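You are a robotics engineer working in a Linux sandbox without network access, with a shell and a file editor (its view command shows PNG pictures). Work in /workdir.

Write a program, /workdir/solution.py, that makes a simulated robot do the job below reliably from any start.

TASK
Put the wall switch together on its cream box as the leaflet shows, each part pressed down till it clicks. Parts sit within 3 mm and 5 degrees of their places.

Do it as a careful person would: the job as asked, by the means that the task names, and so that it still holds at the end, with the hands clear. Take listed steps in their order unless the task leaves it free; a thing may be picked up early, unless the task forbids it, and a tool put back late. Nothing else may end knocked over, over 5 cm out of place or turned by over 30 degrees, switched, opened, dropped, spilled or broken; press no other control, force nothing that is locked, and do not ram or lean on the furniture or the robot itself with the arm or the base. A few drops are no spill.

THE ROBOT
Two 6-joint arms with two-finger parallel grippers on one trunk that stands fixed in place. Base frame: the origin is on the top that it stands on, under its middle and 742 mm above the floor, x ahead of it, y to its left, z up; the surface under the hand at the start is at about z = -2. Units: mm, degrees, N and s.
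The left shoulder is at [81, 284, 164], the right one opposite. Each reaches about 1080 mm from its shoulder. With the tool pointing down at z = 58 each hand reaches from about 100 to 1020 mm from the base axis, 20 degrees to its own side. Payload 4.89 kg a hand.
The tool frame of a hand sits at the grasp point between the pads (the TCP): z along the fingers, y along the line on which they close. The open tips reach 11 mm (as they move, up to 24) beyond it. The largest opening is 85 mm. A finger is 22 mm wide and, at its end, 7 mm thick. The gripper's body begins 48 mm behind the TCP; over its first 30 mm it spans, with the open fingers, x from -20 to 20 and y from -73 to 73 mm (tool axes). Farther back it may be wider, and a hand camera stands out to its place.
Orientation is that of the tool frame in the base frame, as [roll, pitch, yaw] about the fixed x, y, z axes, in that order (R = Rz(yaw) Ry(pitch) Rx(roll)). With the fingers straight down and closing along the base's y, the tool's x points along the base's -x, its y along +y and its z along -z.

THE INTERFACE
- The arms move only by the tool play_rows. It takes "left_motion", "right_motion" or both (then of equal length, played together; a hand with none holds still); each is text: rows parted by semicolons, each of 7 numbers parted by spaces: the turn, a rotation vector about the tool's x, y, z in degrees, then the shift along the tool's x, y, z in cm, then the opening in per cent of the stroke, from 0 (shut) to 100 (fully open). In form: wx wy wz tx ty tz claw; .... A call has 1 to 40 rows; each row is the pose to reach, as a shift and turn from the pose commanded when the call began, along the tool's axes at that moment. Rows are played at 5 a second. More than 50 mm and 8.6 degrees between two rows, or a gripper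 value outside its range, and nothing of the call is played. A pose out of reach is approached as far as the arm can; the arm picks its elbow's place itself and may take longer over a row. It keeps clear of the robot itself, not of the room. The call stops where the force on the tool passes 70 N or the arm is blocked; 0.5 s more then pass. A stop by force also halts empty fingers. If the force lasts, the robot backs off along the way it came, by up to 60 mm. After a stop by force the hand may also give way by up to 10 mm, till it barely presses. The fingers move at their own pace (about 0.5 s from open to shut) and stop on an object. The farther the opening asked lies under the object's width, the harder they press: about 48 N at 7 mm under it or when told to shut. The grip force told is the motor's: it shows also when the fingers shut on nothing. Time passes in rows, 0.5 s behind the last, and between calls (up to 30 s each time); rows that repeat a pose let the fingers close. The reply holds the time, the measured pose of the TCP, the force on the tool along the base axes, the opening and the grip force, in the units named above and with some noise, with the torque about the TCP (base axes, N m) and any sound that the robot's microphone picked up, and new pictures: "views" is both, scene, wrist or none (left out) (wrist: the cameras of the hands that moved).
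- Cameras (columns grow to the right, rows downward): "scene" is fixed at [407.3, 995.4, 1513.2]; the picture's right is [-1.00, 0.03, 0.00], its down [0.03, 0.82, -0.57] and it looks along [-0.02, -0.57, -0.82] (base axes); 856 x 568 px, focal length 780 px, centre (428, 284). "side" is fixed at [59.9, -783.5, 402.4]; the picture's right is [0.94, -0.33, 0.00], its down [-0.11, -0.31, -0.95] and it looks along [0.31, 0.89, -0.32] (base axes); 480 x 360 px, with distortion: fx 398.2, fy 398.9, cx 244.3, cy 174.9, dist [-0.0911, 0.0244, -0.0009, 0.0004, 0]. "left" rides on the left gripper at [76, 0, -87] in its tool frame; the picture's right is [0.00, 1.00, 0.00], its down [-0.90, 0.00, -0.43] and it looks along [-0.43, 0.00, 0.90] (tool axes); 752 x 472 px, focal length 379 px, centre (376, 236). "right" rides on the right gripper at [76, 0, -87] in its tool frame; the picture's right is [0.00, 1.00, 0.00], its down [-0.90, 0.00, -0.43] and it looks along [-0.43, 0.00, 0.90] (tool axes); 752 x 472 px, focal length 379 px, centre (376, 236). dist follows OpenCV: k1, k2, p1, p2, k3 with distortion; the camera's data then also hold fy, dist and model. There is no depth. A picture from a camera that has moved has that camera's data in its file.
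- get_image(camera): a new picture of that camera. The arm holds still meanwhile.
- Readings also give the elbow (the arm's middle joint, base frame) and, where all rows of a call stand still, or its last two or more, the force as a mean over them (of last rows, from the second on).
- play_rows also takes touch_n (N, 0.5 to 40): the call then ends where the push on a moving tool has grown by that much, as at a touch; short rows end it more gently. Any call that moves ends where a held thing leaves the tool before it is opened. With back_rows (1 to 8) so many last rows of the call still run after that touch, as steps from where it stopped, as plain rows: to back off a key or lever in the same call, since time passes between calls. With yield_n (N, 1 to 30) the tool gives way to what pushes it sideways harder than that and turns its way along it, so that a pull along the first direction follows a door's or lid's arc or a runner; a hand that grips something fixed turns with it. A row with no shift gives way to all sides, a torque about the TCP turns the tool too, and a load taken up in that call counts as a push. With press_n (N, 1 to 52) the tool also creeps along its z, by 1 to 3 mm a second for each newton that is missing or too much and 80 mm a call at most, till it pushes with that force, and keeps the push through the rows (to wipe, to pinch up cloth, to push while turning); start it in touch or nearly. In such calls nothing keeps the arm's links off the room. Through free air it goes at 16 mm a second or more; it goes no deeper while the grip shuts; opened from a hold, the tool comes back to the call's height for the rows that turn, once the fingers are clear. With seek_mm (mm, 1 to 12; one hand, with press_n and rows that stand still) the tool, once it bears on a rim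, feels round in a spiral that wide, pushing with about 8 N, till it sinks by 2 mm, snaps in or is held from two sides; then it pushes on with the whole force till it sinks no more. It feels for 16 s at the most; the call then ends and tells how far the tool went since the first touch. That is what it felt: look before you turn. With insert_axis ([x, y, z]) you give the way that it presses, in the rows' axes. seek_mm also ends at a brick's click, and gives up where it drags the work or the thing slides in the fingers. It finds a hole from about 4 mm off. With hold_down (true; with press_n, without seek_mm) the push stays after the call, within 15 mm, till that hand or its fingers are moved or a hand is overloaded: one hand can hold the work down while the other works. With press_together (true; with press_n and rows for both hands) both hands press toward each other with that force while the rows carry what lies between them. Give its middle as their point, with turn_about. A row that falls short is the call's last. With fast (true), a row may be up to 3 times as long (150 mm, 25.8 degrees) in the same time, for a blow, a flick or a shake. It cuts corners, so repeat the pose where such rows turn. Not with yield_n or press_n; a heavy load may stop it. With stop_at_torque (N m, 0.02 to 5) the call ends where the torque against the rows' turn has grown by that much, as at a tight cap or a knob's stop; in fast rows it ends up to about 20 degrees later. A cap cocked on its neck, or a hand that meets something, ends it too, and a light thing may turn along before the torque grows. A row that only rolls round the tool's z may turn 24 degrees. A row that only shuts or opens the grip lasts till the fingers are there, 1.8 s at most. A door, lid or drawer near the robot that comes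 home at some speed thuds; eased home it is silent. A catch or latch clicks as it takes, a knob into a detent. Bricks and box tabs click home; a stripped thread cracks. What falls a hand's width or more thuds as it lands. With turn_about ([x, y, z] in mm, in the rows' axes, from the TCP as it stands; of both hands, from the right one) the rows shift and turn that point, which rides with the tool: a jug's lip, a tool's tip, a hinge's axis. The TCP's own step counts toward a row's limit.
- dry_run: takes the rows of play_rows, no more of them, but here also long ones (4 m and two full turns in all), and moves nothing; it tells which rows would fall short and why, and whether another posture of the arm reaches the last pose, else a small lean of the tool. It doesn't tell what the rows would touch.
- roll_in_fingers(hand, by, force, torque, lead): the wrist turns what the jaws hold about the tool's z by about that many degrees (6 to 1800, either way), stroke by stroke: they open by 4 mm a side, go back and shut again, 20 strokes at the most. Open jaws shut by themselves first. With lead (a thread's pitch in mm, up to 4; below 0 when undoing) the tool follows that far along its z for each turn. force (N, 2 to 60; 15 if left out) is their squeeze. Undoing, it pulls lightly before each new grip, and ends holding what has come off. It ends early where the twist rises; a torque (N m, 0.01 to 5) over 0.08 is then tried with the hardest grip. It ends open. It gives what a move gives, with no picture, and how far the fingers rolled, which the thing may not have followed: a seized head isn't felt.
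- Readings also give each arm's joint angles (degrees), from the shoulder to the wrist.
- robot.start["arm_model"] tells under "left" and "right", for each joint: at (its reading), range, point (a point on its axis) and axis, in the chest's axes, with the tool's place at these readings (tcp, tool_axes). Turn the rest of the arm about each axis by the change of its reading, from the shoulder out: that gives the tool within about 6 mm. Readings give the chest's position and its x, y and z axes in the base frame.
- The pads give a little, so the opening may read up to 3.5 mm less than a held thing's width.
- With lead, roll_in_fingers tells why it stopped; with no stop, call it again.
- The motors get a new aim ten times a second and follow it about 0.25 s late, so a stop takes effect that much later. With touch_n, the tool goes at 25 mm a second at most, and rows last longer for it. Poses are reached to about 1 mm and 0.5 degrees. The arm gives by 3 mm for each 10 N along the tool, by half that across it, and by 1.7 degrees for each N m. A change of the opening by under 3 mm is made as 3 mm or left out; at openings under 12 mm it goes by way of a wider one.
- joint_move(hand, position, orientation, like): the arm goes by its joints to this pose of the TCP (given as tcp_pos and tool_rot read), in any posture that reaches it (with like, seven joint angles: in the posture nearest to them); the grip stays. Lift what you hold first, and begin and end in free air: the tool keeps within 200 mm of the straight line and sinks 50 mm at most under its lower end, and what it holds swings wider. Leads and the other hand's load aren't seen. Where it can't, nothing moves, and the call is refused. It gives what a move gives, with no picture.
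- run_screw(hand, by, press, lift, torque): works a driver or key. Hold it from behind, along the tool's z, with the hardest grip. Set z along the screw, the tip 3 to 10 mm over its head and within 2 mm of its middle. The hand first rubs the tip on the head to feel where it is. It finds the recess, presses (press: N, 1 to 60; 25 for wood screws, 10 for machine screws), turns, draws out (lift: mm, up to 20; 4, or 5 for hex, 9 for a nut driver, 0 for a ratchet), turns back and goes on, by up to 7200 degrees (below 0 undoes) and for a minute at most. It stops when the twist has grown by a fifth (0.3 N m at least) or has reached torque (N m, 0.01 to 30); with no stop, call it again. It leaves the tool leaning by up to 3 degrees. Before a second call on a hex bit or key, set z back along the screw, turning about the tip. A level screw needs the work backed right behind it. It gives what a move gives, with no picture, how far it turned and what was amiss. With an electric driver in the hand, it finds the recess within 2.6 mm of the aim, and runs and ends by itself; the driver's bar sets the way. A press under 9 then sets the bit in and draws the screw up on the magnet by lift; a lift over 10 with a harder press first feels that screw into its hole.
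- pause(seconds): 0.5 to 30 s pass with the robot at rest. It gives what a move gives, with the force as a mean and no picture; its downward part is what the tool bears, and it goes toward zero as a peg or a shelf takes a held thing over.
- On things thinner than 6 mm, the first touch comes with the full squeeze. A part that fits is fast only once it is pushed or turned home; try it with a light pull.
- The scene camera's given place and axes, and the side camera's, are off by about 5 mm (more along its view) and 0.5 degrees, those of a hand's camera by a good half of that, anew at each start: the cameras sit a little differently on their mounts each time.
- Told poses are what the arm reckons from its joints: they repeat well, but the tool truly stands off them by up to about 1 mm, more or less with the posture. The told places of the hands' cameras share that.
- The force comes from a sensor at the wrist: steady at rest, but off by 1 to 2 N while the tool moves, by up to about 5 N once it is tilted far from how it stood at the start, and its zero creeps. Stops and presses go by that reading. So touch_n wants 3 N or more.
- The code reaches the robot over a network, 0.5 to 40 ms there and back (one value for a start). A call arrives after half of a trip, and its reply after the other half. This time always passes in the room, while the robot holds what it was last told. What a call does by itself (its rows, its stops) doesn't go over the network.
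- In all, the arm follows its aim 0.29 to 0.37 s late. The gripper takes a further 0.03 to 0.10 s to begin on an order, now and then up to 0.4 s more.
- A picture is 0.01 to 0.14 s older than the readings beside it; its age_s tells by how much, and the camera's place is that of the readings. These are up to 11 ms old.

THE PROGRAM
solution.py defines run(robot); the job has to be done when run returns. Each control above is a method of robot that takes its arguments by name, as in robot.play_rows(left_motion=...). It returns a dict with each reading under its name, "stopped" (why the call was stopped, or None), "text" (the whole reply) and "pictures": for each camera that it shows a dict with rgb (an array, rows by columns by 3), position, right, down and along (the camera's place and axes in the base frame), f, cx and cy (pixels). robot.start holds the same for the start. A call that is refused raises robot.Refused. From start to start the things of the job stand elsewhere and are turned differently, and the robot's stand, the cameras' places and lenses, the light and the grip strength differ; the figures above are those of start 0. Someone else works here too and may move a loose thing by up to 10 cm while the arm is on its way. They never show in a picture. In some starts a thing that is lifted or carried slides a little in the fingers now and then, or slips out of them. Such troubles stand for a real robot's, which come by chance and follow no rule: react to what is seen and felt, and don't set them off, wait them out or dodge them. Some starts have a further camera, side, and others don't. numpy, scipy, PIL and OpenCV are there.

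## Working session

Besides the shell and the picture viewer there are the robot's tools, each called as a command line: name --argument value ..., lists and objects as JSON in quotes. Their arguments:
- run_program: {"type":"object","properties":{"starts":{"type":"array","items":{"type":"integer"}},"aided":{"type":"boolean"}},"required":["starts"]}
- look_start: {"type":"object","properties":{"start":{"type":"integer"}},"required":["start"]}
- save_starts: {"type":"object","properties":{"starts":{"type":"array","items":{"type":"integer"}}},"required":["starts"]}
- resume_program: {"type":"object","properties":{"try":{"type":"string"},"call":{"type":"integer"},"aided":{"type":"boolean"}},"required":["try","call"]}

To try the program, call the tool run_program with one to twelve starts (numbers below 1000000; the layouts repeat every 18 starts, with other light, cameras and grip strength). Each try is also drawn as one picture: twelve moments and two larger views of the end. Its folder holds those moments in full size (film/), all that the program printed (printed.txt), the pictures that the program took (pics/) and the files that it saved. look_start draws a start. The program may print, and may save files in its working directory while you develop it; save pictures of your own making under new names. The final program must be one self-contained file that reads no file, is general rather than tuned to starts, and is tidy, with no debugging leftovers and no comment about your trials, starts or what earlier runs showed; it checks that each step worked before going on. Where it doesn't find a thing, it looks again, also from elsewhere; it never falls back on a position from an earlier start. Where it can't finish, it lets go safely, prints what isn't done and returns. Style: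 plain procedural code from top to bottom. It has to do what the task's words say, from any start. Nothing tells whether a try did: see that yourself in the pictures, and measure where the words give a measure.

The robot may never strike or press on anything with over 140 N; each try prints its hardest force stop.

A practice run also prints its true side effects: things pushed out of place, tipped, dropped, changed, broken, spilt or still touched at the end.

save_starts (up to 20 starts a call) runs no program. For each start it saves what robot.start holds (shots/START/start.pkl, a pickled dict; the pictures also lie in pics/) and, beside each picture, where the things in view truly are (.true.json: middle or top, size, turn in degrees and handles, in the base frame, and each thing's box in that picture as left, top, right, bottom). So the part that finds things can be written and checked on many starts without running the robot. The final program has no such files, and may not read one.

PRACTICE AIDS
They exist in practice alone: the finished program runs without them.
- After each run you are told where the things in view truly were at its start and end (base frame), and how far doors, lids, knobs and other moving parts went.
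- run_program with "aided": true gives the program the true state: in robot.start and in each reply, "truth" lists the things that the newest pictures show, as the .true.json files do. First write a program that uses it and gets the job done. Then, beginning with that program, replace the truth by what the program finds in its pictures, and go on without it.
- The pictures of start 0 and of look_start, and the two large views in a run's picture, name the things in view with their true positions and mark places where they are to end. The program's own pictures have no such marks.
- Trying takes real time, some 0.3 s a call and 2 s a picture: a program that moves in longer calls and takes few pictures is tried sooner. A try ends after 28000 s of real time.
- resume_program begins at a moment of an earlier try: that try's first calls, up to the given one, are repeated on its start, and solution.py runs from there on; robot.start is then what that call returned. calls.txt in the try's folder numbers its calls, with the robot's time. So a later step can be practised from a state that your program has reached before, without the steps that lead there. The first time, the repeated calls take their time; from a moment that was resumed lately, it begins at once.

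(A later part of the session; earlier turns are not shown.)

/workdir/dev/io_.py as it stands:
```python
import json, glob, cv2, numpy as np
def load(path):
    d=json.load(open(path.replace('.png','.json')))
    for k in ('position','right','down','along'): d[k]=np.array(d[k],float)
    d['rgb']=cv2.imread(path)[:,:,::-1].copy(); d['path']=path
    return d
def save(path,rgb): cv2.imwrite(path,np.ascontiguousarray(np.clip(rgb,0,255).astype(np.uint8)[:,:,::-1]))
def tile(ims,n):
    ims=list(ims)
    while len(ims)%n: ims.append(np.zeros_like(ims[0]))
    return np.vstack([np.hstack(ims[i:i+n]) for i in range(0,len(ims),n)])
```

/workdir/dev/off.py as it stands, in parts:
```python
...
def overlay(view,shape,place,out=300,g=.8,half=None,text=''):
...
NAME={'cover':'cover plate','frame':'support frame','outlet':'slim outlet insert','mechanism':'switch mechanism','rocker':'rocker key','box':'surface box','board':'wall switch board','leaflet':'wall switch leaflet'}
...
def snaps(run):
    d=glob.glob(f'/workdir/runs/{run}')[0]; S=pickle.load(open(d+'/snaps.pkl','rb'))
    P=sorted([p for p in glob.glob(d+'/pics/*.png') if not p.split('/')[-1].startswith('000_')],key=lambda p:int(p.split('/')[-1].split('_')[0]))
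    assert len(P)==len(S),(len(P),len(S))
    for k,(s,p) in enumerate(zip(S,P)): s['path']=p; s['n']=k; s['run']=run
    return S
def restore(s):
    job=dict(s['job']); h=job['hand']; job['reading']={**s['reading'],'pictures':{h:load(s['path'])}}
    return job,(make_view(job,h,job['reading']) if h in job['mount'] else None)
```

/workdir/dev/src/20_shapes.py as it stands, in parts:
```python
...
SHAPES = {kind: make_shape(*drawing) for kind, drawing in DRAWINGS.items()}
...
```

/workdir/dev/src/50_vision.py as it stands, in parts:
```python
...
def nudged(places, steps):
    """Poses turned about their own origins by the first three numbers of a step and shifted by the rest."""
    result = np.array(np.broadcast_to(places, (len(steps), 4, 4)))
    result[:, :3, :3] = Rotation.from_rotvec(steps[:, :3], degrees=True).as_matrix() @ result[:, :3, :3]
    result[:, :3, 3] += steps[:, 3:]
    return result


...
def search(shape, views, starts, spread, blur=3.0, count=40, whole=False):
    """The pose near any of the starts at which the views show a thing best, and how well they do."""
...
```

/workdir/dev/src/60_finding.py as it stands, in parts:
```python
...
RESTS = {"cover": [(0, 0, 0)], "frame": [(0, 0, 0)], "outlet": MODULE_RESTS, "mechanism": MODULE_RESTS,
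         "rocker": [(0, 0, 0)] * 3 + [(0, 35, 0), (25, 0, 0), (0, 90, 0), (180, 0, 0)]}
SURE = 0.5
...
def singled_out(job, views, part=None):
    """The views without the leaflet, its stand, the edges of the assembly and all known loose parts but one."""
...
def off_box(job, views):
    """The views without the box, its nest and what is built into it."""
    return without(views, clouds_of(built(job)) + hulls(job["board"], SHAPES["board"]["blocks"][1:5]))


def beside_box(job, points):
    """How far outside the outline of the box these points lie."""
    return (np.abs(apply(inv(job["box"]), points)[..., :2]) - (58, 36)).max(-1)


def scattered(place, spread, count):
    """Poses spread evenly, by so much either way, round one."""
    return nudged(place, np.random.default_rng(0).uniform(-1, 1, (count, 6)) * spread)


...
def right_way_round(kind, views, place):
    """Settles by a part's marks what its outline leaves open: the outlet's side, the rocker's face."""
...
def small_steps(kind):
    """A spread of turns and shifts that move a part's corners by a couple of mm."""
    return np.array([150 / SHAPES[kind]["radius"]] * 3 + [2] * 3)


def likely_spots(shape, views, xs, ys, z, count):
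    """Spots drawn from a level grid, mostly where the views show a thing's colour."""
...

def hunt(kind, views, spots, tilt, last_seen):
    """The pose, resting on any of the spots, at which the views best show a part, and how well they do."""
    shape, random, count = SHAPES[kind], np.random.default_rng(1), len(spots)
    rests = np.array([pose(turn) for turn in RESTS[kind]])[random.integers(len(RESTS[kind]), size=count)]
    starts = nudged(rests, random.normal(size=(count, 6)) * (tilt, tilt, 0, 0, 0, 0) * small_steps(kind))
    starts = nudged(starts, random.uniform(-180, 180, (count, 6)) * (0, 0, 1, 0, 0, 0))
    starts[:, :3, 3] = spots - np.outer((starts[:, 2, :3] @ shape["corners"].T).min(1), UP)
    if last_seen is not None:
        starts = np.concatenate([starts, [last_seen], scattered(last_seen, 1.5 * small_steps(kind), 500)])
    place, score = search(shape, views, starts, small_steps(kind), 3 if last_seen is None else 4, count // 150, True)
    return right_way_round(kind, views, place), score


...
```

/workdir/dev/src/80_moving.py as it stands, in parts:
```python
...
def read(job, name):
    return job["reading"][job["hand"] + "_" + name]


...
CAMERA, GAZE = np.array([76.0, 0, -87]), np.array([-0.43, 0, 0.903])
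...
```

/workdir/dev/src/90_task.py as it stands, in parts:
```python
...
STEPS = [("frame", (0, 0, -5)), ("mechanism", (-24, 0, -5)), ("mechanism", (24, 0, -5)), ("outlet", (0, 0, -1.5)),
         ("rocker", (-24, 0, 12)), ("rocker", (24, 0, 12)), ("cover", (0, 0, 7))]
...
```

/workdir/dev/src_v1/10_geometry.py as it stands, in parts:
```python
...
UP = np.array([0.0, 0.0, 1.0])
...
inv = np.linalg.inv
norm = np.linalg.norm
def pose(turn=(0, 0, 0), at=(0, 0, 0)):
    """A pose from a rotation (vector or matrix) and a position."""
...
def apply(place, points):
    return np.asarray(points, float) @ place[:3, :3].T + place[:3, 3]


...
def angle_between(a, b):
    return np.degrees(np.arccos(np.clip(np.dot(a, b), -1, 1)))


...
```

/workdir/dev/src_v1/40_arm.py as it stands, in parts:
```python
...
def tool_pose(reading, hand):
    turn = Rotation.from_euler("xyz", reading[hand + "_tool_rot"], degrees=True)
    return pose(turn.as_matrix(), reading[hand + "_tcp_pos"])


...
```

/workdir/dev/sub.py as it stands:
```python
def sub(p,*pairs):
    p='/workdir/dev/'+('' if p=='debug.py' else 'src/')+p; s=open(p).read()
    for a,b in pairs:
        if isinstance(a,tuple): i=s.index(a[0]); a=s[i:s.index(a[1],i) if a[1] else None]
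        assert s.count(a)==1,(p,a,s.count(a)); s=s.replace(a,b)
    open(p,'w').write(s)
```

```bash
cd /workdir && cat dev/src/80_moving.py
```

```text
# ---------------------------------------------------------------- moving and feeling

HOVER = 55.0
GIVE = 0.36  # mm that the arm yields for each newton that it presses with


def here(job):
    return tool_pose(job["reading"], job["hand"])


def read(job, name):
    return job["reading"][job["hand"] + "_" + name]


def note(job, reply):
    """Keeps a reply's readings and counts the clicks heard."""
    job["reading"] = {**job["reading"], **reply}
    job["clicks"] += any(sound in str(reply.get("heard")) for sound in ("snap", "click"))


def motion(job, start, poses):
    """The rows that take the working hand from start through these poses."""
    claw = np.clip(100 * job["width"] / OPEN, 0, 100)
    rows = [(*turn_of(step), *step[:3, 3] / 10, claw) for step in inv(start) @ poses]
    return {job["hand"] + "_motion": "; ".join(" ".join("%.4f" % value for value in row) for row in rows)}


def play(job, poses, rehearse=False, **options):
    """Takes the working hand through poses. Tells why it didn't get through them, or None if it did."""
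    rows, stopped = [here(job)], None
    for place in poses:
        rows += line(rows[-1], place, 46, 8.3)
    while len(rows) > 1 and not stopped:
        count = 1
        while count < min(40, len(rows) - 1) and apart(rows[0], rows[count])[1] < 150:
            count += 1
        order, rows = motion(job, rows[0], rows[1:count + 1]), rows[count:]
        if rehearse and "would fall short: row" in job["robot"].dry_run(**order)["text"]:
            return "out of reach"
        note(job, job["robot"].play_rows(**order, **options))
        stopped = job["reading"]["stopped"]
    return stopped


def set_width(job, width):
    job["width"] = min(width, OPEN)
    play(job, [here(job)] * 4)


def rule_out(job, goal, reason):
    """Gives up on a pose of the working hand, and keeps further plans away from it."""
    job["refused"][job["hand"]].append(goal)
    raise RuntimeError("the %s hand %s %s" % (job["hand"], reason, goal[:3, 3].round()))


def feel_to(job, goal, step=5.0):
    """Moves straight to a pose, the slower the shorter the step. Tells whether a touch ended the move."""
    touched = bool(play(job, line(here(job), goal, step, step) + [goal], touch_n=5))
    if not touched and apart(here(job), goal)[0] > 4:
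        rule_out(job, goal, "can't reach")
    return touched


def check_hold(job):
    """Makes sure that the part in the hand, if there is one, is still between the fingers."""
    hold = job["held"]
    if hold and abs(read(job, "gripper_width") - hold["width"]) > 4:
        job["held"] = None
        hold["part"]["place"] = here(job) @ inv(hold["tool"])
        hold["part"]["place"][2, 3] = job["bench"] + 15
        raise RuntimeError("the %s is not in the fingers" % hold["part"]["kind"])


def room_for(job):
    """What the working arm has to keep clear of as things stand, and the points of the part that it carries."""
    hand, hold = job["hand"], job["held"]
    solids = surroundings(job, joints_of(job["reading"], OTHER[hand]), hand, hold and hold["part"])
    return solids, apply(inv(hold["tool"]), SHAPES[hold["part"]["kind"]]["skin"]) if hold else None


def detours(start, goal):
    """Lists of poses to go by on the way from start to goal, the short ways first."""
    yield []
    for rise in (0, 35, 80, 140, 220):
        top = max(start[2, 3], goal[2, 3]) + rise
        yield [shifted(start, rise * UP), shifted(goal, rise * UP)]
        yield [shifted(end, (top - end[2, 3]) * UP) for end in (start, goal)]
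    random = np.random.default_rng(0)
    for middle in scattered(pose(at=(250, 0, 300)) @ DOWN, (20, 20, 120, 130, 400, 130), 200):
        first, last = (shifted(end, random.uniform((-50, -50, 10), (50, 50, 130))) for end in (start, goal))
        yield [first, middle, last]


def clear_ways(job, goal):
    """Ways for the working hand to a pose on which it stays well away from everything."""
    hand, start, (solids, load) = job["hand"], here(job), room_for(job)
    for detour in detours(start, goal):
        corners = [joints_of(job["reading"], hand)] + [arm_inverse(hand, place) for place in detour + [goal]]
        if any(corner is None for corner in corners):
            continue
        way = [place for a, b in zip(corners, corners[1:]) if np.abs(a - b).max() > 0.3 for place in swing(hand, a, b)]
        leeways = [min(remoteness(place, end) for end in (start, goal)) for place in way]
        if all(leeway < 15 or is_clear(job, solids, hand, place, job["width"], min(14, leeway / 4), load)
               for place, leeway in zip(way, leeways)):
            yield way + [goal]


def travel(job, goal):
    """Takes the working hand through free air to a pose, and makes sure that it got there."""
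    for attempt in range(5):
        for way in list(itertools.islice(clear_ways(job, goal), 1 + attempt ** 2))[-1:]:
            play(job, way, rehearse=True)
        check_hold(job)
        if max(apart(here(job), goal)) < 4:
            return
    rule_out(job, goal, "finds no way to")


def use(job, hand):
    """Makes a hand the working one, with the other one parked."""
    job["width"] = OPEN
    if hand != job["hand"]:
        travel(job, arm_forward(job["hand"], PARKED)[0])
        job["hand"] = hand


def press(job, unloaded, most, clicks, floor=-np.inf):
    """Pushes down ever harder, till a new click, that force or that height, and eases off. Tells how low it came."""
    for _ in range(18):
        missing = most - (read(job, "ft_force")[2] - unloaded)
        if job["clicks"] > clicks or missing < 2 or here(job)[2, 3] < floor:
            break
        play(job, [shifted(here(job), -np.clip(missing * GIVE, 1.5, 3) * UP)] * 2)
    lowest, force = here(job)[2, 3], read(job, "ft_force")[2] - unloaded
    if force > 3:
        play(job, [shifted(here(job), GIVE * force * UP)] * 2)
    return lowest


def let_go(job, gap):
    """Opens the fingers by so much either side and draws the hand up and away."""
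    hold, job["held"] = job["held"], None
    hold["part"]["place"] = here(job) @ inv(hold["tool"])
    set_width(job, read(job, "gripper_width") + 2 * gap)
    play(job, line(here(job), backed_off(here(job), HOVER), 12))


# ---------------------------------------------------------------- looking about

CAMERA, GAZE = np.array([76.0, 0, -87]), np.array([-0.43, 0, 0.903])
SURVEY = [(300, 400, 350), (220, 290, 350), (300, 180, 350), (220, 60, 350)]


def snap(job):
    note(job, job["robot"].get_image(camera=job["hand"]))
    return job["reading"]


def glance(job):
    return make_view(job, job["hand"], snap(job))


def viewpoint(job, target, distance, earlier):
    """A pose from which the working hand's camera sees a point well, from another side than in the earlier views."""
    hand, solids, options = job["hand"], room_for(job)[0], []
    for yaw, pitch, roll in itertools.product(range(0, 360, 15), (-14, 0, 12, 25, 42), (0, -22, 22)):
        turn = yawed(yaw) @ pose((roll, pitch, 0)) @ DOWN
        tool, gaze = shifted(turn, target - apply(turn, CAMERA + distance * GAZE)), apply(turn, GAZE)
        joints = posture(job, hand, tool)
        if joints is not None and all(angle_between(gaze, view["place"][:3, 2]) > 28 for view in earlier):
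            slant = max(0, angle_between(gaze, -UP) - 30)
            options.append((strain(joints, joints_of(job["reading"], hand)) + lean_of(tool) / 10 + slant / 3, tool))
    options.sort(key=lambda option: option[0])
    sight = np.linspace(CAMERA, CAMERA + (distance - 65) * GAZE, 14)
    for load, (_, tool) in itertools.product((sight, None), options):
        if is_clear(job, solids, hand, tool, OPEN, 16, load):
            return tool
    return None


def look_at(job, target, distance=185):
    """Views of a point from two sides, taken by the working hand or, if that can't get there, by the other one."""
    views = []
    for hand in (job["hand"], OTHER[job["hand"]]):
        use(job, hand)
        for _ in range(5):
            tool = viewpoint(job, target, distance, views) if len(views) < 2 else None
            if tool is None:
                break
            with contextlib.suppress(RuntimeError):
                travel(job, tool)
                views.append(glance(job))
        if views:
            break
    return views


def survey(job):
    """Views of the whole bench from high up, from new places each time. The first ones calibrate the cameras."""
    views, level = [], pose((0, 25, 0)) @ DOWN
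    aside = np.random.default_rng(job["surveys"]).uniform(-1, 1, 3) * (50, 60, 30) * bool(job["surveys"])
    job["surveys"] += 1
    for hand in (job["hand"], OTHER[job["hand"]]):
        use(job, hand)
        job["width"], readings = OPEN, []
        for eye in (SURVEY + aside) * (1, HANDS[hand], 1):
            tool = shifted(level, eye - apply(level, CAMERA))
            if is_clear(job, room_for(job)[0], hand, tool, OPEN, 5):
                travel(job, tool)
                readings.append(snap(job))
        if hand not in job["mount"]:
            pictures = [reading["pictures"][hand] for reading in readings]
            job["mount"][hand] = find_mount(pictures, tool_pose(readings[-1], hand))[0]
            job["colours"][hand] = learn_colours(pictures)
        views += [make_view(job, hand, reading) for reading in readings]
    return views


def find_fixtures(job, views):
    """Finds the board, the box and the leaflet in a survey, and measures the first two from close by."""
    board, board_score = find_board(views)
    job["bench"] = board[2, 3] - 8
    box, box_score = search(SHAPES["box"], views, [board @ pose(at=(0, 0, 36))], (0, 0, 0.5, 1, 1, 1), 2, 1)
    leaflet, leaflet_score = find_leaflet(job, without(views, clouds_of([("box", box)])))
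    if min(board_score, box_score, leaflet_score) < 0.35:
        raise RuntimeError("the board, its box and the leaflet don't all show")
    job.update(board=board, box=box, leaflet=leaflet)
    close = look_at(job, box[:3, 3])
    job["box"] = search(SHAPES["box"], close, scattered(box, (0, 0, 1, 4, 4, 5), 600), (0, 0, 0.3, 1, 1, 1), 3, 10)[0]
    close = without(close, clouds_of(built(job)))
    job["board"] = search(SHAPES["board"], close, scattered(board, (0, 0, 0, 3, 3, 5), 300), (0, 0, 0.1, 1, 1, 1), 3, 5)[0]
    job["bench"] = job["board"][2, 3] - 8


def missing(job):
    """The kinds of the parts that are neither in the box nor known to lie anywhere, the large ones first."""
    kinds = [kind for kind, _ in STEPS[len(job["done"]):]]
    for part in job["loose"]:
        kinds.remove(part["kind"])
    return sorted(kinds, key=list(RESTS).index)


def review(job, views, wanted=None):
    """Brings the list of loose parts up to date with what these views show."""
    for part in sorted(job["loose"], key=lambda part: part is wanted):
        kind, shape, own = part["kind"], SHAPES[part["kind"]], off_box(job, singled_out(job, views, part))
        if part is wanted:
            part["place"], score = locate(job, kind, singled_out(job, views, part), part["place"])
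        elif any(share_seen(view, apply(part["place"], shape["skin"])) > 0.9 for view in own):
            starts = scattered(part["place"], 2 * small_steps(kind), 400)
            place, score = search(shape, own, starts, small_steps(kind), 3, 5)
            part["place"] = right_way_round(kind, own, place)
        else:
            continue
        if score < SURE:
            job["loose"] = [other for other in job["loose"] if other is not part]
    for kind in missing(job):
        place, score = locate(job, kind, singled_out(job, views))
        if score > SURE:
            job["loose"].append({"kind": kind, "place": place, "setbacks": 0})
```

```bash
cd /workdir && cat dev/src/90_task.py; cat dev/debug.py dev/inject.py dev/t_loc.py dev/off.py
```

```text
# ---------------------------------------------------------------- the job

# The leaflet's steps: each part with the place of its middle, from the middle of the box's top.
STEPS = [("frame", (0, 0, -5)), ("mechanism", (-24, 0, -5)), ("mechanism", (24, 0, -5)), ("outlet", (0, 0, -1.5)),
         ("rocker", (-24, 0, 12)), ("rocker", (24, 0, 12)), ("cover", (0, 0, 7))]
# Parts that are open in the middle are pressed elsewhere: at these offsets along the box, with these openings.
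PRESS_SPOTS = {"frame": [(12, 0), (-12, 0)], "cover": [(0, 47)]}


def get_ready(job):
    """Brings both hands, high up, to their own sides of the bench."""
    for job["hand"] in HANDS:
        play(job, [shifted(here(job), max(0, 330 - here(job)[2, 3]) * UP)])
    for job["hand"] in HANDS:
        travel(job, pose(at=(270, 330 * HANDS[job["hand"]], 340)) @ DOWN)
    use(job, "left")


def find_part(job, kind, seat):
    """A loose part of this kind, measured from close by with the hand that is to take it."""
    for _ in range(8):
        parts = [part for part in job["loose"] if part["kind"] == kind]
        if not parts:
            views = survey(job)
            if job["box"] is None:
                find_fixtures(job, views)
            review(job, views)
            if kind in missing(job):
                review(job, look_at(job, job["box"][:3, 3]))
            continue
        part = min(parts, key=lambda part: (beside_box(job, part["place"][:3, 3]) > 15, part["setbacks"] // 2,
                                            part["place"][2, 2] < 0.8))
        hold, last_seen = plan(job, part, part["place"], seat), part["place"][:3, 3]
        use(job, hold["hand"] if hold else job["hand"])
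        review(job, look_at(job, last_seen), part)
        if any(part is other for other in job["loose"]) and norm(part["place"][:3, 3] - last_seen) < 30:
            return part
        if kind in missing(job):
            review(job, look_at(job, last_seen, 300))
    raise LookupError("no %s is to be seen" % kind)


def pick_up(job, part, hold):
    """Takes a part in the planned way, after a last look that it still lies there."""
    use(job, hold["hand"])
    kind, tool, job["width"] = part["kind"], part["place"] @ hold["tool"], hold["opening"]
    travel(job, backed_off(tool, HOVER))
    views = singled_out(job, [glance(job)], part)
    place, score = search(SHAPES[kind], views, [part["place"]], small_steps(kind) / 4, 3, 1)
    if score < 0.6 * SURE or apart(place, part["place"])[0] > 4:
        raise RuntimeError("the %s is no longer where it was" % kind)
    feel_to(job, tool)
    if apart(here(job), tool)[0] > 3:
        rule_out(job, tool, "met something on its way to")
    set_width(job, hold["width"] - 9)
    job["held"] = {**hold, "part": part}
    check_hold(job)
    play(job, line(here(job), backed_off(tool, HOVER), 10))
    check_hold(job)


def lay_down(job, place):
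    """Sets the part in the hand down at a place, by touch."""
    part, tool = job["held"]["part"], place @ job["held"]["tool"]
    travel(job, backed_off(tool, HOVER))
    unloaded = read(job, "ft_force")[2]
    if not feel_to(job, shifted(tool, 7 * UP)):
        feel_to(job, shifted(tool, -8 * UP), 1.5)
    check_hold(job)
    press(job, unloaded, 4, job["clicks"])
    let_go(job, 6)


def measure_hold(job, view):
    """Measures how the part sits between the fingers: about as before, unless it clearly has slid."""
    hold, steps = job["held"], np.array([0, 1, 0, 0.8, 0.6, 0.8])
    shape, before = {**SHAPES[hold["part"]["kind"]], "colour": None}, inv(hold["tool"])
    views = [{**view, "place": inv(here(job)) @ view["place"]}]
    found = [search(shape, views, scattered(before, 2.5 * steps, 1000), steps, 2, 15)]
    for tip in (-11, 0, 11):
        slid = shifted(before, 4 * UP) @ pose((0, tip, 0))
        found.append(search(shape, views, scattered(slid, (0, 6, 0, 8, 1.5, 8), 2500), steps, 3, 20))
    merits = [score * (130 - apart(place, before)[0] - apart(place, before)[1] ** 2 / 8) for place, score in found]
    hold["tool"] = inv(found[np.argmax(merits)][0])


def line_up(job, seat):
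    """Brings the part in the hand exactly above its seat, going by pictures that show both."""
    hold, shape, views = job["held"], assembly(job), []
    kind = hold["part"]["kind"]
    free = shape["corners"][:, 2].max() - apply(seat, SHAPES[kind]["corners"])[:, 2].min()
    travel(job, shifted(job["box"] @ seat @ hold["tool"], HOVER * UP))
    for height in (free + 8, free + 2):
        view = glance(job)
        measure_hold(job, view)
        views += without([view], clouds_of([(kind, here(job) @ inv(hold["tool"]))]), 2)
        starts = np.concatenate([[job["box"]], scattered(job["box"], (0, 0, 1.5, 3, 3, 2), 500)])
        job["box"] = search(shape, views, starts, (0, 0, 0.3, 1, 1, 1), 3, 10)[0]
        feel_to(job, shifted(job["box"] @ seat @ hold["tool"], height * UP))
        check_hold(job)


def press_home(job, kind, seat, clicks):
    """Presses a part that lies in its seat with the fingertips, till it clicks."""
    top = SHAPES[kind]["corners"][:, 2].max()
    for offset, width in PRESS_SPOTS.get(kind, [(0, 0)]) * 2:
        if job["clicks"] > clicks:
            break
        job["width"], solids = width, room_for(job)[0]
        tools = [job["box"] @ seat @ yawed(turn, (offset, 0, top + fingertip(width))) @ DOWN for turn in (0, 180)]
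        tools = [tool for tool in tools if can_reach_in(job, solids, job["hand"], shifted(tool, 8 * UP), width, 0)]
        if tools:
            tool = min(tools, key=lambda tool: apart(tool, here(job))[1])
            travel(job, shifted(tool, 25 * UP))
            unloaded = read(job, "ft_force")[2]
            feel_to(job, shifted(tool, -3 * UP), 2)
            press(job, unloaded, 56, clicks, tool[2, 3] - 6)
            play(job, line(here(job), shifted(tool, HOVER * UP), 15))


def set_in(job, seat):
    """Lowers the lined-up part, and feels for the opening if it lands on the rim. Tells whether it sank into place."""
    tool, unloaded, clicks = job["box"] @ seat @ job["held"]["tool"], read(job, "ft_force")[2], job["clicks"]
    feel_to(job, shifted(tool, -2 * UP), 1.5)
    for seek in (0, 2.5, 4):
        if seek:
            play(job, [here(job)] * 3, press_n=10, seek_mm=seek, insert_axis=(-here(job)[2, :3]).tolist())
        check_hold(job)
        if press(job, unloaded, 10, clicks) < tool[2, 3] + 4 or job["clicks"] > clicks:
            press(job, unloaded, 26, clicks, tool[2, 3] - 5)
            return True
    feel_to(job, shifted(here(job), 30 * UP))
    return False


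def put_in(job):
    """Sets the part in the hand into its seat and presses it down till it clicks."""
    part, clicks = job["held"]["part"], job["clicks"]
    kind, seat = part["kind"], job["held"]["seat"]
    for _ in range(2):
        line_up(job, seat)
        if set_in(job, seat):
            break
    else:
        raise RuntimeError("the %s doesn't go into its place" % kind)
    let_go(job, 4)
    press_home(job, kind, seat, clicks)
    if job["clicks"] == clicks:
        raise RuntimeError("the %s didn't click" % kind)
    job["done"].append((kind, seat))
    job["loose"] = [other for other in job["loose"] if other is not part]


def get_clear(job):
    """Takes the hand up into free air and lays down what it holds: where there is room, or else right below."""
    with contextlib.suppress(RuntimeError):
        feel_to(job, backed_off(here(job), np.clip(150 - here(job)[2, 3], 1, HOVER)))
    hold = job["held"]
    if hold:
        places = free_places(job, hold["part"], pose(hold.get("via", pose())[:3, :3])) + [(200, hold["part"]["place"])]
        for place in itertools.islice(lay_downs(job, hold["part"], hold, places), 8):
            if job["held"]:
                with contextlib.suppress(RuntimeError):
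                    lay_down(job, place)
    if job["held"]:
        with contextlib.suppress(RuntimeError):
            feel_to(job, shifted(here(job), (job["bench"] - here(job)[2, 3]) * UP))
        let_go(job, 6)


def install(job, kind, seat):
    """Gets a part of this kind into its seat, turning it upright first if need be. Starts anew after a setback."""
    for attempt in range(15):
        part = None
        if attempt % 5 == 0:
            job["refused"] = {hand: [] for hand in HANDS}
        try:
            part = find_part(job, kind, seat)
            hold = plan(job, part, part["place"], seat)
            if hold is None:
                raise RuntimeError("there is no way to take hold of the %s" % kind)
            pick_up(job, part, hold)
            if "seat" in hold:
                return put_in(job)
            lay_down(job, hold["via"])
        except (RuntimeError, job["robot"].Refused) as setback:
            print("Trying again:", setback)
            if part:
                part["setbacks"] += 1
            get_clear(job)
    raise RuntimeError("too many setbacks with the " + kind)


def run(robot):
    job = {"robot": robot, "reading": robot.start, "hand": "left", "width": OPEN, "held": None, "clicks": 0,
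           "refused": {hand: [] for hand in HANDS}, "mount": {}, "colours": {}, "surveys": 0,
           "box": None, "loose": [], "done": []}
    try:
        get_ready(job)
        for kind, middle in STEPS:
            install(job, kind, pose(at=middle))
            print("The %s clicked into place." % kind)
    except (RuntimeError, LookupError, robot.Refused) as trouble:
        print("Giving up: %s. Not put in: %s." % (trouble, ", ".join(kind for kind, _ in STEPS[len(job["done"]):])))
    get_clear(job)


# ======== dev-only logging
import pickle as _pk, time as _tm, copy as _cp, traceback as _tb
np.set_printoptions(precision=1, suppress=True, linewidth=220)
_D = {"snaps": [], "n": 0, "job": None, "log": open("log.txt", "w"), "where": []}
_NAME={'cover':'cover plate','frame':'support frame','outlet':'slim outlet insert','mechanism':'switch mechanism','rocker':'rocker key','box':'surface box'}
def _log(*a): print(*a, file=_D["log"], flush=True)
def _fmt(T): return "%s y%.1f t%.1f" % (T[:3, 3], yaw_of(T), angle_between(T[:3, 2], UP))
_note = note
def note(job, reply):
    _note(job, reply); _D["job"] = job; _D["n"] += 1
    if not reply.get("pictures"):
        _log("    %6.1f %s" % (reply["clock"], "/".join(_D["where"][-2:])), job["hand"][0], read(job, "tcp_pos"), read(job, "tool_rot"), read(job, "ft_force"), read(job, "gripper_width"), read(job, "grasp_force"), reply.get("heard", ""), (reply["stopped"] or "")[-60:])
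_snap = snap
def snap(job):
    r = _snap(job)
    state = _cp.deepcopy({k: v for k, v in job.items() if k not in ("robot", "reading")})
    _D["snaps"].append(dict(where=list(_D["where"]), job=state, reading={k: v for k, v in r.items() if k != "pictures"}))
    _log("    PIC", len(_D["snaps"]) - 1)
    return r
def _wrap(name, after=None):
    f = globals()[name]
    def g(*a, **k):
        _D["where"].append(name); t = _tm.process_time()
        try: r = f(*a, **k)
        except Exception as e:
            if name in ("pick_up", "put_in", "lay_down", "find_part", "get_clear"): _log("FAIL", name, repr(e))
            raise
        finally: _D["where"].pop()
        if after: _log(name, after(r, *a, **k), "(%.1fs)" % (_tm.process_time() - t))
        return r
    globals()[name] = g
def _err(kind, T):
    L = [o for s in _D["snaps"][-1:] for o in s["reading"].get("truth", []) if o["name"] == _NAME.get(kind)]
    if not L: return ""
    o = min(L, key=lambda o: norm(T[:3, 3] - o["centre"]))
    return " err %s tilt %s" % (T[:3, 3] - o["centre"], o["tilt"])
def _kind(shape): return next((k for k, s in SHAPES.items() if s["blocks"] is shape["blocks"]), "other")
for _n in "travel feel_to press set_width let_go look_at survey find_part pick_up lay_down line_up press_home set_in put_in get_clear review".split(): _wrap(_n)
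_wrap("search", lambda r, shape, *a, **k: "%s %s %.2f %s%s" % (_D["where"][-1:], _kind(shape), r[1], _fmt(r[0]), _err(_kind(shape), r[0]) if "measure_hold" not in _D["where"] else ""))
_mh = measure_hold
def measure_hold(job, *a):
    b = inv(job["held"]["tool"]); _D["where"].append("measure_hold")
    try: r = _mh(job, *a)
    finally: _D["where"].pop()
    n = inv(job["held"]["tool"])
    _log("HOLD", job["held"]["part"]["kind"], "shift", n[:3, 3] - b[:3, 3], "turn", turn_of(n @ inv(b)))
    return r
_plan = plan
def plan(job, part, place, seat, *a):
    t = _tm.process_time(); h = _plan(job, part, place, seat, *a)
    if not a: _log("PLAN", part["kind"], _fmt(place), h and (h["hand"], float(h["width"]), round(h["opening"]), round(lean_of(place @ h["tool"])), round(h["flaw"]), str(h["tool"][:3, 3]), _fmt(h["via"]) if "via" in h else "final"), "(%.1fs)" % (_tm.process_time() - t))
    return h
_press = press
def press(job, unloaded, most, *c):
    z = _press(job, unloaded, most, *c)
    if "put_in" in _D["where"]:
        kind, at = STEPS[len(job["done"])]; seat = job["box"] @ pose(at=at)
        goal = (seat @ job["held"]["tool"])[2, 3] if job["held"] else seat[2, 3] + SHAPES[kind]["corners"][:, 2].max() + fingertip(0)
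        _log("PRESS", kind, "held" if job["held"] else "shut", most, "proud %.1f" % (z - goal), "clicks", job["clicks"])
    return z
_let_go = let_go
def let_go(job, *a):
    if 0:
        _D["where"].append("seated"); snap(job); _D["where"].pop()
    return _let_go(job, *a)
_EXTRA = True
_run = run
def run(robot):
    t = _tm.time()
    try: _run(robot)
    except Exception: _log(_tb.format_exc()); print(_tb.format_exc()[-600:])
    job = _D["job"]
    try:
        if _EXTRA and job["box"] is not None and not job["held"]: _D["where"].append("end"); look_at(job, job["box"][:3, 3])
    except Exception: pass
    try:
        T = {}
        for s in _D["snaps"][-2:]:
            for o in s["reading"].get("truth", []): T[o["name"], tuple(np.round(np.array(o["centre"]) / 5))] = o
        B = next(o for o in T.values() if o["name"] == "surface box"); M = inv(yawed(B["yaw"], B["centre"])); good = 0
        for kind, at in STEPS:
            L = [o for o in T.values() if o["name"] == _NAME[kind] and norm(apply(M, o["centre"]) - at - 18 * UP) < 2.2]
            period = 360 if kind == "outlet" else 180
            good += any(abs((o["yaw"] - B["yaw"] + period / 2) % period - period / 2) < 3 for o in L)
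        print("VERDICT %d/7 in place, clicks %d" % (good, job["clicks"]))
    except Exception as e: print("no verdict", repr(e))
    _pk.dump(_D["snaps"], open("snaps.pkl", "wb"))
    print("clock %.0f real %.0f cpu %.0f calls %d pics %d" % (job["reading"]["clock"], _tm.time() - t, _tm.process_time(), _D["n"], len(_D["snaps"])))

# ======== dev-only: lets each part fall near the box
_R = {}
_line_up = line_up
def line_up(job, seat):
    R = _R.setdefault("r", np.random.default_rng(int(abs(job["robot"].start["left_tcp_pos"][0]) * 10 + job["bench"] * 1000 + 50000)))
    n = _R[len(job["done"])] = _R.get(len(job["done"]), 0) + 1
    if n <= 1:
        goal = shifted(job["box"] @ seat @ job["held"]["tool"], HOVER * UP)
        way = next(clear_ways(job, goal)); rows = [here(job)]
        for p in way: rows += line(rows[-1], p, 46, 8.3)
        k = max(1, len(rows) - 8)
        if k > 1: play(job, rows[1:k])
        C = here(job); rows = rows[k:] + [goal] * 2; m = max(1, len(rows) - 2 - R.integers(0, 4)); key = job["hand"] + "_motion"
        a = motion(job, C, np.array(rows[:m]))[key]; w = job["width"]; job["width"] = w + 18; b = motion(job, C, np.array(rows[m:]))[key]
        note(job, job["robot"].play_rows(**{key: a + "; " + b})); _log("DROP", job["held"]["part"]["kind"], len(rows) - m)
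        set_width(job, w); check_hold(job)
    return _line_up(job, seat)
exec(open('/workdir/dev/off.py').read())
np.set_printoptions(precision=1)
# t_loc.py RUN:kind:n,n ...   locate offline
ims=[]
for a in sys.argv[1:]:
    run,kind,ns=a.split(':'); S=snaps(run); J=[restore(S[int(n)]) for n in ns.split(',')]; job=J[-1][0]; V=[v for _,v in J]
    P=[p for p in job['loose'] if p['kind']==kind]; part=min(P,key=lambda p:norm(p['place'][:3,3]-here(job)[:3,3])) if P and kind not in missing(job) else None
    t=time.process_time(); own=singled_out(job,V,part); p,sc=locate(job,kind,own,part and part['place'])
    L=[o for j,_ in J for o in j['reading'].get('truth',[]) if o['name']==NAME[kind]]
    print(a,'%.2f'%sc,p[:3,3],round(angle_between(p[:3,2],UP)),{(*o['centre'],o['tilt']) for o in L},'%.1fs'%(time.process_time()-t))
    ims+=[overlay(v,SHAPES[kind],p,260,half=80 if kind not in('frame','cover') else None,text='%s %.2f'%(a[4:],sc)) for v in own]
save('dev/m1.png',tile(ims,min(6,len(ims))))
import sys,time,pickle,glob; sys.path.insert(0,'/workdir/dev')
from io_ import *
import surv
for f in sorted(glob.glob('/workdir/dev/src/*.py')): exec(compile(open(f).read(),f,'exec'))
np.set_printoptions(precision=2,suppress=True,linewidth=200)
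def overlay(view,shape,place,out=300,g=.8,half=None,text=''):
    seen=inv(view['place'])@place; P=shape['edges'][:,0]; ok=~ray_hits(P,inv(seen)[:3,3]-P,shape['blocks'],-.6); U=pixels(view,apply(seen,P))
    u=(U.min(0)+U.max(0))/2
    if half is None: half=(U.max(0)-U.min(0)).max()/2*1.2+6
    s=out/(2*half); M=np.array([[s,0,out/2-s*u[0]],[0,s,out/2-s*u[1]]])
    img=view['image'].copy(); img[view['free']==0]*=(.8,.8,1.2)
    im=(255*(np.clip(cv2.warpAffine(img,M,(out,out),flags=cv2.INTER_CUBIC),0,255)/255.)**g).astype(np.uint8)
    for q in U[ok]: cv2.circle(im,tuple(np.round((M[:,:2]@q+M[:,2])*16).astype(int)),10,(255,0,0),-1,cv2.LINE_AA,4)
    cv2.putText(im,text,(3,14),0,.5,(0,0,0),3); cv2.putText(im,text,(3,14),0,.5,(255,255,0),1)
    return im
def fake_reading(d,w=85.2):
    h=d['hand']; T=surv.camT(d)@inv(surv.MOUNT[h]); q=arm_inverse(h,T)
    return {'pictures':{h:d},h+'_tool_rot':Rotation.from_matrix(T[:3,:3]).as_euler('xyz',degrees=True),h+'_tcp_pos':T[:3,3],h+'_gripper_width':w,h+'_joint angles':np.insert(q,2,0),OTHER[h]+'_joint angles':np.insert([25,-38,88,50,90,25],2,0)}
NAME={'cover':'cover plate','frame':'support frame','outlet':'slim outlet insert','mechanism':'switch mechanism','rocker':'rocker key','box':'surface box','board':'wall switch board','leaflet':'wall switch leaflet'}
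def bestview(V,p):
    def sc(v):
        Q=apply(inv(v['place']),p[:3,3]); u=pixels(v,Q); return -norm(Q)+1000*float(sample(cv2.erode(v['free'],np.ones((15,15))),u[None,None])[0,0])
    return max(V,key=sc)
def snaps(run):
    d=glob.glob(f'/workdir/runs/{run}')[0]; S=pickle.load(open(d+'/snaps.pkl','rb'))
    P=sorted([p for p in glob.glob(d+'/pics/*.png') if not p.split('/')[-1].startswith('000_')],key=lambda p:int(p.split('/')[-1].split('_')[0]))
    assert len(P)==len(S),(len(P),len(S))
    for k,(s,p) in enumerate(zip(S,P)): s['path']=p; s['n']=k; s['run']=run
    return S
def restore(s):
    job=dict(s['job']); h=job['hand']; job['reading']={**s['reading'],'pictures':{h:load(s['path'])}}
    return job,(make_view(job,h,job['reading']) if h in job['mount'] else None)
```

```bash
cd /workdir && cat > dev/t_cases.py <<'E'
exec(open('/workdir/dev/off.py').read())
# list distinct close looks near the box in injected runs
import os
out=[]
for d in sorted(glob.glob('runs/018_start*'))+glob.glob('runs/017_start29'):
    if not os.path.isdir(d): continue
    run=d.split('/')[-1]; S=snaps(run); seen=set(); k=0
    while k<len(S)-1:
        a,b=S[k],S[k+1]
        if a['where'][-1:]==['look_at'] and b['where']==a['where'] and a['job']['box'] is not None and a['job']['hand']==b['job']['hand'] and len(a['job']['done'])<7:
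            job=a['job']; kind=STEPS[len(job['done'])][0]; h=job['hand']
            T=tool_pose(a['reading'],h); tg=apply(T,CAMERA+185*GAZE); tb=apply(tool_pose(b['reading'],h),CAMERA+185*GAZE)
            if norm(tg-tb)<10 and beside_box(job,tg)<25:
                L={(*o['centre'],o['tilt']) for s in (a,b) for o in s['reading'].get('truth',[]) if o['name']==NAME[kind]}
                L=[l for l in L if beside_box(job,l[:3])<30 and not any(k2==kind and norm(apply(job['box'],st[:3,3])-l[:3])<4 for k2,st in job['done'])]
                key=(len(job['done']),tuple(np.round(np.array(L[0][:3])/4)) if L else None)
                if key not in seen:
                    seen.add(key); out.append((run,kind,k,L[:1]))
                    print(run[4:],kind,k,[(np.round(apply(inv(job['box']),l[:3])).tolist(),round(l[3])) for l in L[:1]])
                k+=1
        k+=1
pickle.dump(out,open('dev/cases.pkl','wb'))
E
python3 dev/t_cases.py
```

```text
start29 frame 4 []
start29 frame 9 [([-13.0, 3.0, 9.0], 0)]
start29 mechanism 19 []
start29 mechanism 39 []
start29 outlet 58 [([30.0, 11.0, 22.0], 90)]
start29 rocker 85 [([-20.0, -8.0, 18.0], 36)]
start29 rocker 117 [([-25.0, 5.0, 25.0], 1)]
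start29 rocker 165 [([24.0, -1.0, 17.0], 14)]
start36 frame 4 []
start36 frame 9 [([-60.0, 39.0, -4.0], 38)]
start36 mechanism 42 [([-23.0, -1.0, 2.0], 15)]
start36 mechanism 137 [([-24.0, -1.0, -5.0], 0)]
start37 frame 4 []
start37 frame 9 [([-22.0, 9.0, 8.0], 0)]
start37 mechanism 25 []
start37 mechanism 43 [([-1.0, 1.0, 1.0], 15)]
start38 frame 4 []
start38 frame 9 [([0.0, -1.0, -3.0], 0)]
start38 mechanism 20 [([-18.0, 1.0, 14.0], 87)]
start38 mechanism 70 [([5.0, -3.0, 11.0], 36)]
start38 mechanism 89 []
start38 outlet 105 [([-17.0, 3.0, 30.0], 0)]
start38 rocker 127 [([-23.0, -1.0, 18.0], 10)]
start38 rocker 172 [([-25.0, 0.0, 26.0], 2)]
start39 frame 4 []
start39 frame 9 [([-53.0, 6.0, 9.0], 0)]
start39 mechanism 22 []
start39 mechanism 44 []
start40 frame 4 []
start40 frame 9 [([-31.0, 13.0, 9.0], 0)]
start40 mechanism 22 []
start40 mechanism 41 []
start40 outlet 59 [([0.0, 0.0, 6.0], 15)]
start29 frame 4 []
start29 frame 9 [([4.0, 13.0, 6.0], 13)]
```

```bash
cd /workdir && cat > dev/t_box.py <<'E'
exec(open('/workdir/dev/off.py').read())
np.set_printoptions(precision=1)
C=pickle.load(open('dev/cases.pkl','rb')); ims=[]
sel=sys.argv[1].split(',')
for run,kind,k,L in C:
    if kind not in sel: continue
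    S=snaps(run); J=[restore(S[n]) for n in (k,k+1)]; job=J[-1][0]; V=[v for _,v in J]
    job['loose']=[p for p in job['loose'] if beside_box(job,p['place'][:3,3])>25 or p['kind']!=kind]
    t=time.process_time(); own=singled_out(job,V); p,sc=on_box(job,kind,own,None)
    q=inv(job['box'])@p
    print(run[9:],kind,k,'%.2f'%sc,q[:3,3],round(angle_between(p[:3,2],UP)),[('err %.0f'%norm(p[:3,3]-l[:3]),round(l[3])) for l in L],'%.0fs'%(time.process_time()-t),flush=True)
    ims+=[overlay(v,SHAPES[kind],p,240,half=80 if kind not in('frame','cover') else None,text='%s %d %.2f'%(run[9:],k,sc)) for v in own]
save('dev/m%s.png'%sys.argv[2],tile(ims,min(6,len(ims))))
E
python3 - <<'E'
exec(open('dev/sub.py').read())
sub('60_finding.py',(('def hunt(',None),'''def hunt(kind, views, spots, tilt, hints):
    """The pose, resting on one of the spots or near a hinted pose, at which the views best show a part; how well."""
    shape, random, count = SHAPES[kind], np.random.default_rng(1), len(spots)
    rests = np.array([pose(turn) for turn in RESTS[kind]])[random.integers(len(RESTS[kind]), size=count)]
    starts = nudged(rests, random.normal(size=(count, 6)) * (tilt, tilt, 0, 0, 0, 0) * small_steps(kind))
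    starts = nudged(starts, random.uniform(-180, 180, (count, 6)) * (0, 0, 1, 0, 0, 0))
    starts[:, :3, 3] = spots - np.outer((starts[:, 2, :3] @ shape["corners"].T).min(1), UP)
    place, score = search(shape, views, np.concatenate([starts] + hints), small_steps(kind), 4 if hints else 3,
                          count // 150, True)
    return right_way_round(kind, views, place), score


def on_box(job, kind, views, hints):
    """The best match for a part that lies on the box, has sunk into it or leans against it."""
    shape, (x, y, z), random = SHAPES[kind], job["box"][:3, 3], np.random.default_rng(2)
    spots = likely_spots(shape, views, np.arange(x - 90, x + 90, 3), np.arange(y - 110, y + 110, 3), z, 24000)
    over = beside_box(job, spots) < random.uniform(-15, 15, len(spots))
    spots[:, 2] += np.where(over, random.uniform(-15, 18, len(spots)), random.uniform(-44, -20, len(spots)))
    bays = [scattered(job["box"] @ pose(at=(bay, 0, dict(STEPS)[kind][2] + 7)), (15, 15, 10, 4, 4, 8), 3000)
            for bay in (-24, 0, 24)]
    return hunt(kind, views, spots, 3.5, (hints or []) + bays)


def locate(job, kind, views, last_seen=None):
    """The best match for a part on the bench or, failing that, at the box."""
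    shape, bare = SHAPES[kind], off_box(job, views)
    hints = [] if last_seen is None else [[last_seen], scattered(last_seen, 1.5 * small_steps(kind), 500)]
    spots = likely_spots(shape, bare, np.arange(-70, 560, 3), np.arange(-600, 600, 3), job["bench"] + 20, 6000)
    spots[:, 2] = job["bench"] + np.random.default_rng(2).uniform(0, 9, len(spots))
    place, score = hunt(kind, bare, spots, 1.3, hints)
    if score > SURE and beside_box(job, place[:3, 3]) > shape["radius"] + 10:
        return place, score
    return max((place, score), on_box(job, kind, views, hints), key=lambda match: match[1])
'''))
E
export OMP_NUM_THREADS=1 OPENBLAS_NUM_THREADS=1; (python3 dev/t_box.py rocker,outlet 1 > /tmp/a.txt 2>&1 &  python3 dev/t_box.py mechanism 2 > /tmp/b.txt 2>&1; wait); cat /tmp/a.txt /tmp/b.txt
```

```text
Traceback (most recent call last):
  File "/workdir/dev/t_box.py", line 9, in <module>
    t=time.process_time(); own=singled_out(job,V); p,sc=on_box(job,kind,own,None)
                                                        ~~~~~~^^^^^^^^^^^^^^^^^^^
  File "/workdir/dev/src/60_finding.py", line 142, in on_box
    return hunt(kind, views, spots, 3.5, (hints or []) + bays)
  File "/workdir/dev/src/60_finding.py", line 129, in hunt
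    place, score = search(shape, views, np.concatenate([starts] + hints), small_steps(kind), 4 if hints else 3,
                   ~~~~~~^^^^^^^^^^^^^^^^^^^^^^^^^^^^^^^^^^^^^^^^^^^^^^^^^^^^^^^^^^^^^^^^^^^^^^^^^^^^^^^^^^^^^^
  File "/workdir/dev/src/50_vision.py", line 233, in search
    places = distinct(shape, places, rate(shape, coarse, places, whole), count)
                                     ~~~~^^^^^^^^^^^^^^^^^^^^^^^^^^^^^^
  File "/workdir/dev/src/50_vision.py", line 143, in rate
    values = sample(view["layers"], pixels(view, points))
  File "/workdir/dev/src/50_vision.py", line 26, in sample
    return cv2.remap(image, spots.astype(np.float32), None, cv2.INTER_LINEAR)
           ~~~~~~~~~^^^^^^^^^^^^^^^^^^^^^^^^^^^^^^^^^^^^^^^^^^^^^^^^^^^^^^^^^
cv2.error: OpenCV(4.12.0) /io/opencv/modules/imgproc/src/imgwarp.cpp:1713: error: (-215:Assertion failed) dst.cols < SHRT_MAX && dst.rows < SHRT_MAX && src.cols < SHRT_MAX && src.rows < SHRT_MAX in function 'remap'

Traceback (most recent call last):
  File "/workdir/dev/t_box.py", line 9, in <module>
    t=time.process_time(); own=singled_out(job,V); p,sc=on_box(job,kind,own,None)
                                                        ~~~~~~^^^^^^^^^^^^^^^^^^^
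  File "/workdir/dev/src/60_finding.py", line 142, in on_box
    return hunt(kind, views, spots, 3.5, (hints or []) + bays)
  File "/workdir/dev/src/60_finding.py", line 129, in hunt
    place, score = search(shape, views, np.concatenate([starts] + hints), small_steps(kind), 4 if hints else 3,
                   ~~~~~~^^^^^^^^^^^^^^^^^^^^^^^^^^^^^^^^^^^^^^^^^^^^^^^^^^^^^^^^^^^^^^^^^^^^^^^^^^^^^^^^^^^^^^
  File "/workdir/dev/src/50_vision.py", line 233, in search
    places = distinct(shape, places, rate(shape, coarse, places, whole), count)
                                     ~~~~^^^^^^^^^^^^^^^^^^^^^^^^^^^^^^
  File "/workdir/dev/src/50_vision.py", line 143, in rate
    values = sample(view["layers"], pixels(view, points))
  File "/workdir/dev/src/50_vision.py", line 26, in sample
    return cv2.remap(image, spots.astype(np.float32), None, cv2.INTER_LINEAR)
           ~~~~~~~~~^^^^^^^^^^^^^^^^^^^^^^^^^^^^^^^^^^^^^^^^^^^^^^^^^^^^^^^^^
cv2.error: OpenCV(4.12.0) /io/opencv/modules/imgproc/src/imgwarp.cpp:1713: error: (-215:Assertion failed) dst.cols < SHRT_MAX && dst.rows < SHRT_MAX && src.cols < SHRT_MAX && src.rows < SHRT_MAX in function 'remap'
```

View /workdir/dev/m1.png

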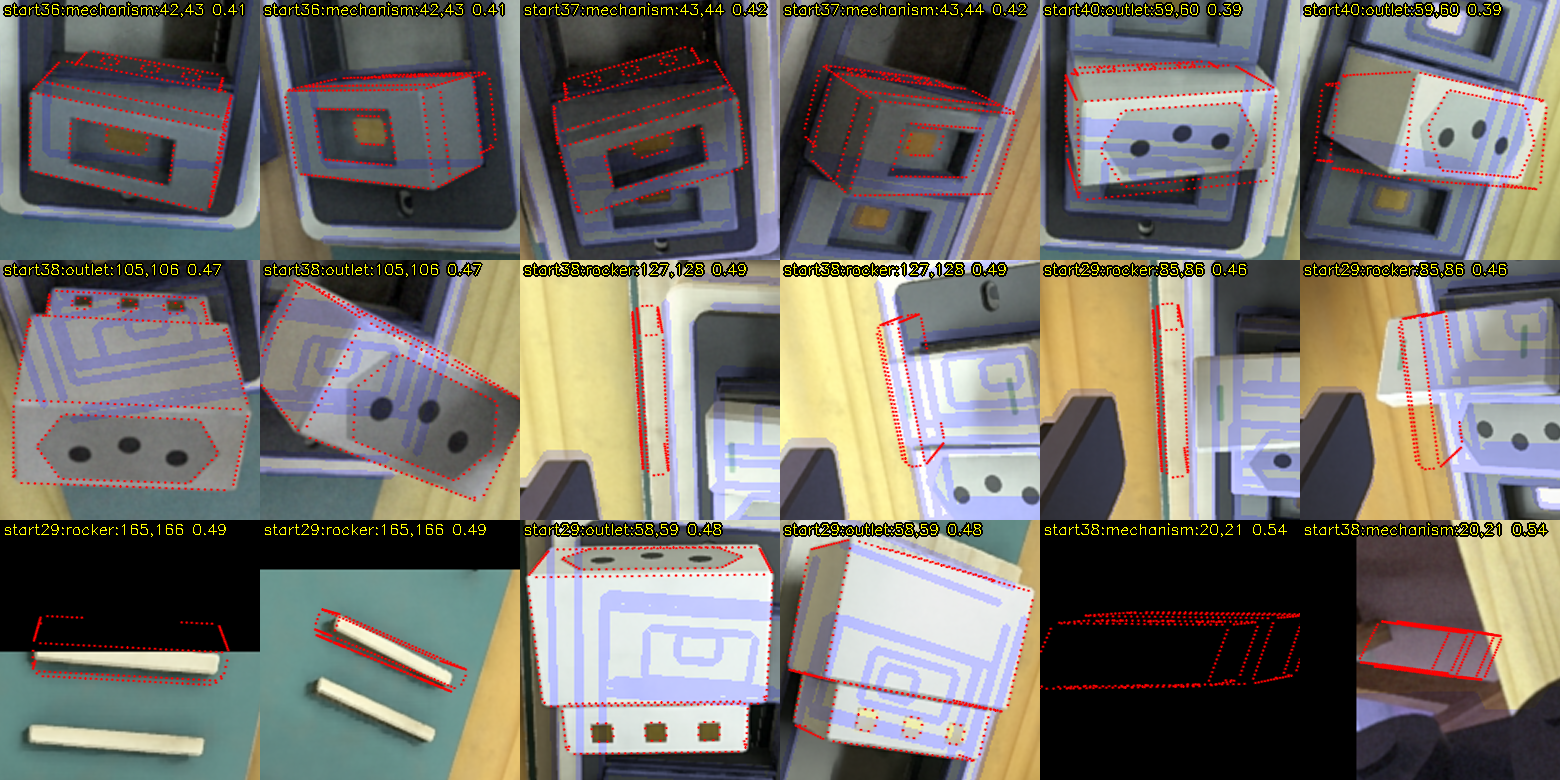

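```bash
cd /workdir && sed -i 's/(15, 15, 10, 4, 4, 8), 3000)/(15, 15, 10, 4, 4, 8), 2000)/' dev/src/60_finding.py
export OMP_NUM_THREADS=1 OPENBLAS_NUM_THREADS=1; (python3 dev/t_box.py rocker,outlet 1 > /tmp/a.txt 2>&1 &  python3 dev/t_box.py mechanism 2 > /tmp/b.txt 2>&1; wait); cat /tmp/a.txt /tmp/b.txt | tail -30
```

```text
29 outlet 58 0.48 [30.1 10.  21.2] 89 [('err 1', 90)] 5s
29 rocker 85 0.47 [-16.7 -39.1  -2.4] 75 [('err 37', 36)] 5s
29 rocker 117 0.46 [-24.7   4.7  25.8] 2 [('err 1', 1)] 4s
29 rocker 165 0.45 [-16.7 -36.5  -5.2] 71 [('err 58', 14)] 4s
38 outlet 105 0.46 [-18.2   4.6  31. ] 1 [('err 2', 0)] 4s
38 rocker 127 0.51 [-16.4 -42.5 -18. ] 74 [('err 55', 10)] 4s
38 rocker 172 0.56 [-25.   -0.4  25.8] 3 [('err 1', 2)] 5s
40 outlet 59 0.49 [ 0.4 -0.4  6. ] 14 [('err 1', 15)] 4s
29 mechanism 19 0.66 [-114.3   -2.2  -23.4] 89 [] 5s
29 mechanism 39 0.52 [-117.8   13.2  -16.4] 177 [] 4s
36 mechanism 42 0.41 [-24.3   0.    1.6] 14 [('err 1', 15)] 3s
36 mechanism 137 0.37 [44.9  9.1 -7. ] 151 [('err 69', 0)] 4s
37 mechanism 25 0.58 [-100.6   11.6  -24.6] 89 [] 4s
37 mechanism 43 0.46 [-0.4  0.5  1.7] 13 [('err 1', 15)] 4s
38 mechanism 20 0.55 [-17.4   1.9  14.8] 86 [('err 1', 87)] 4s
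38 mechanism 70 0.52 [ 4.4 -2.8 11.7] 35 [('err 1', 36)] 4s
38 mechanism 89 0.36 [-34.   -3.2  12.2] 67 [] 4s
39 mechanism 22 0.44 [-46.7  90.9 -19.6] 9 [] 4s
39 mechanism 44 0.36 [-43.   -4.8  -4.4] 6 [] 4s
40 mechanism 22 0.35 [42.2  9.6  9.5] 10 [] 4s
40 mechanism 41 0.39 [-35.5   8.1  10.6] 92 [] 4s
```

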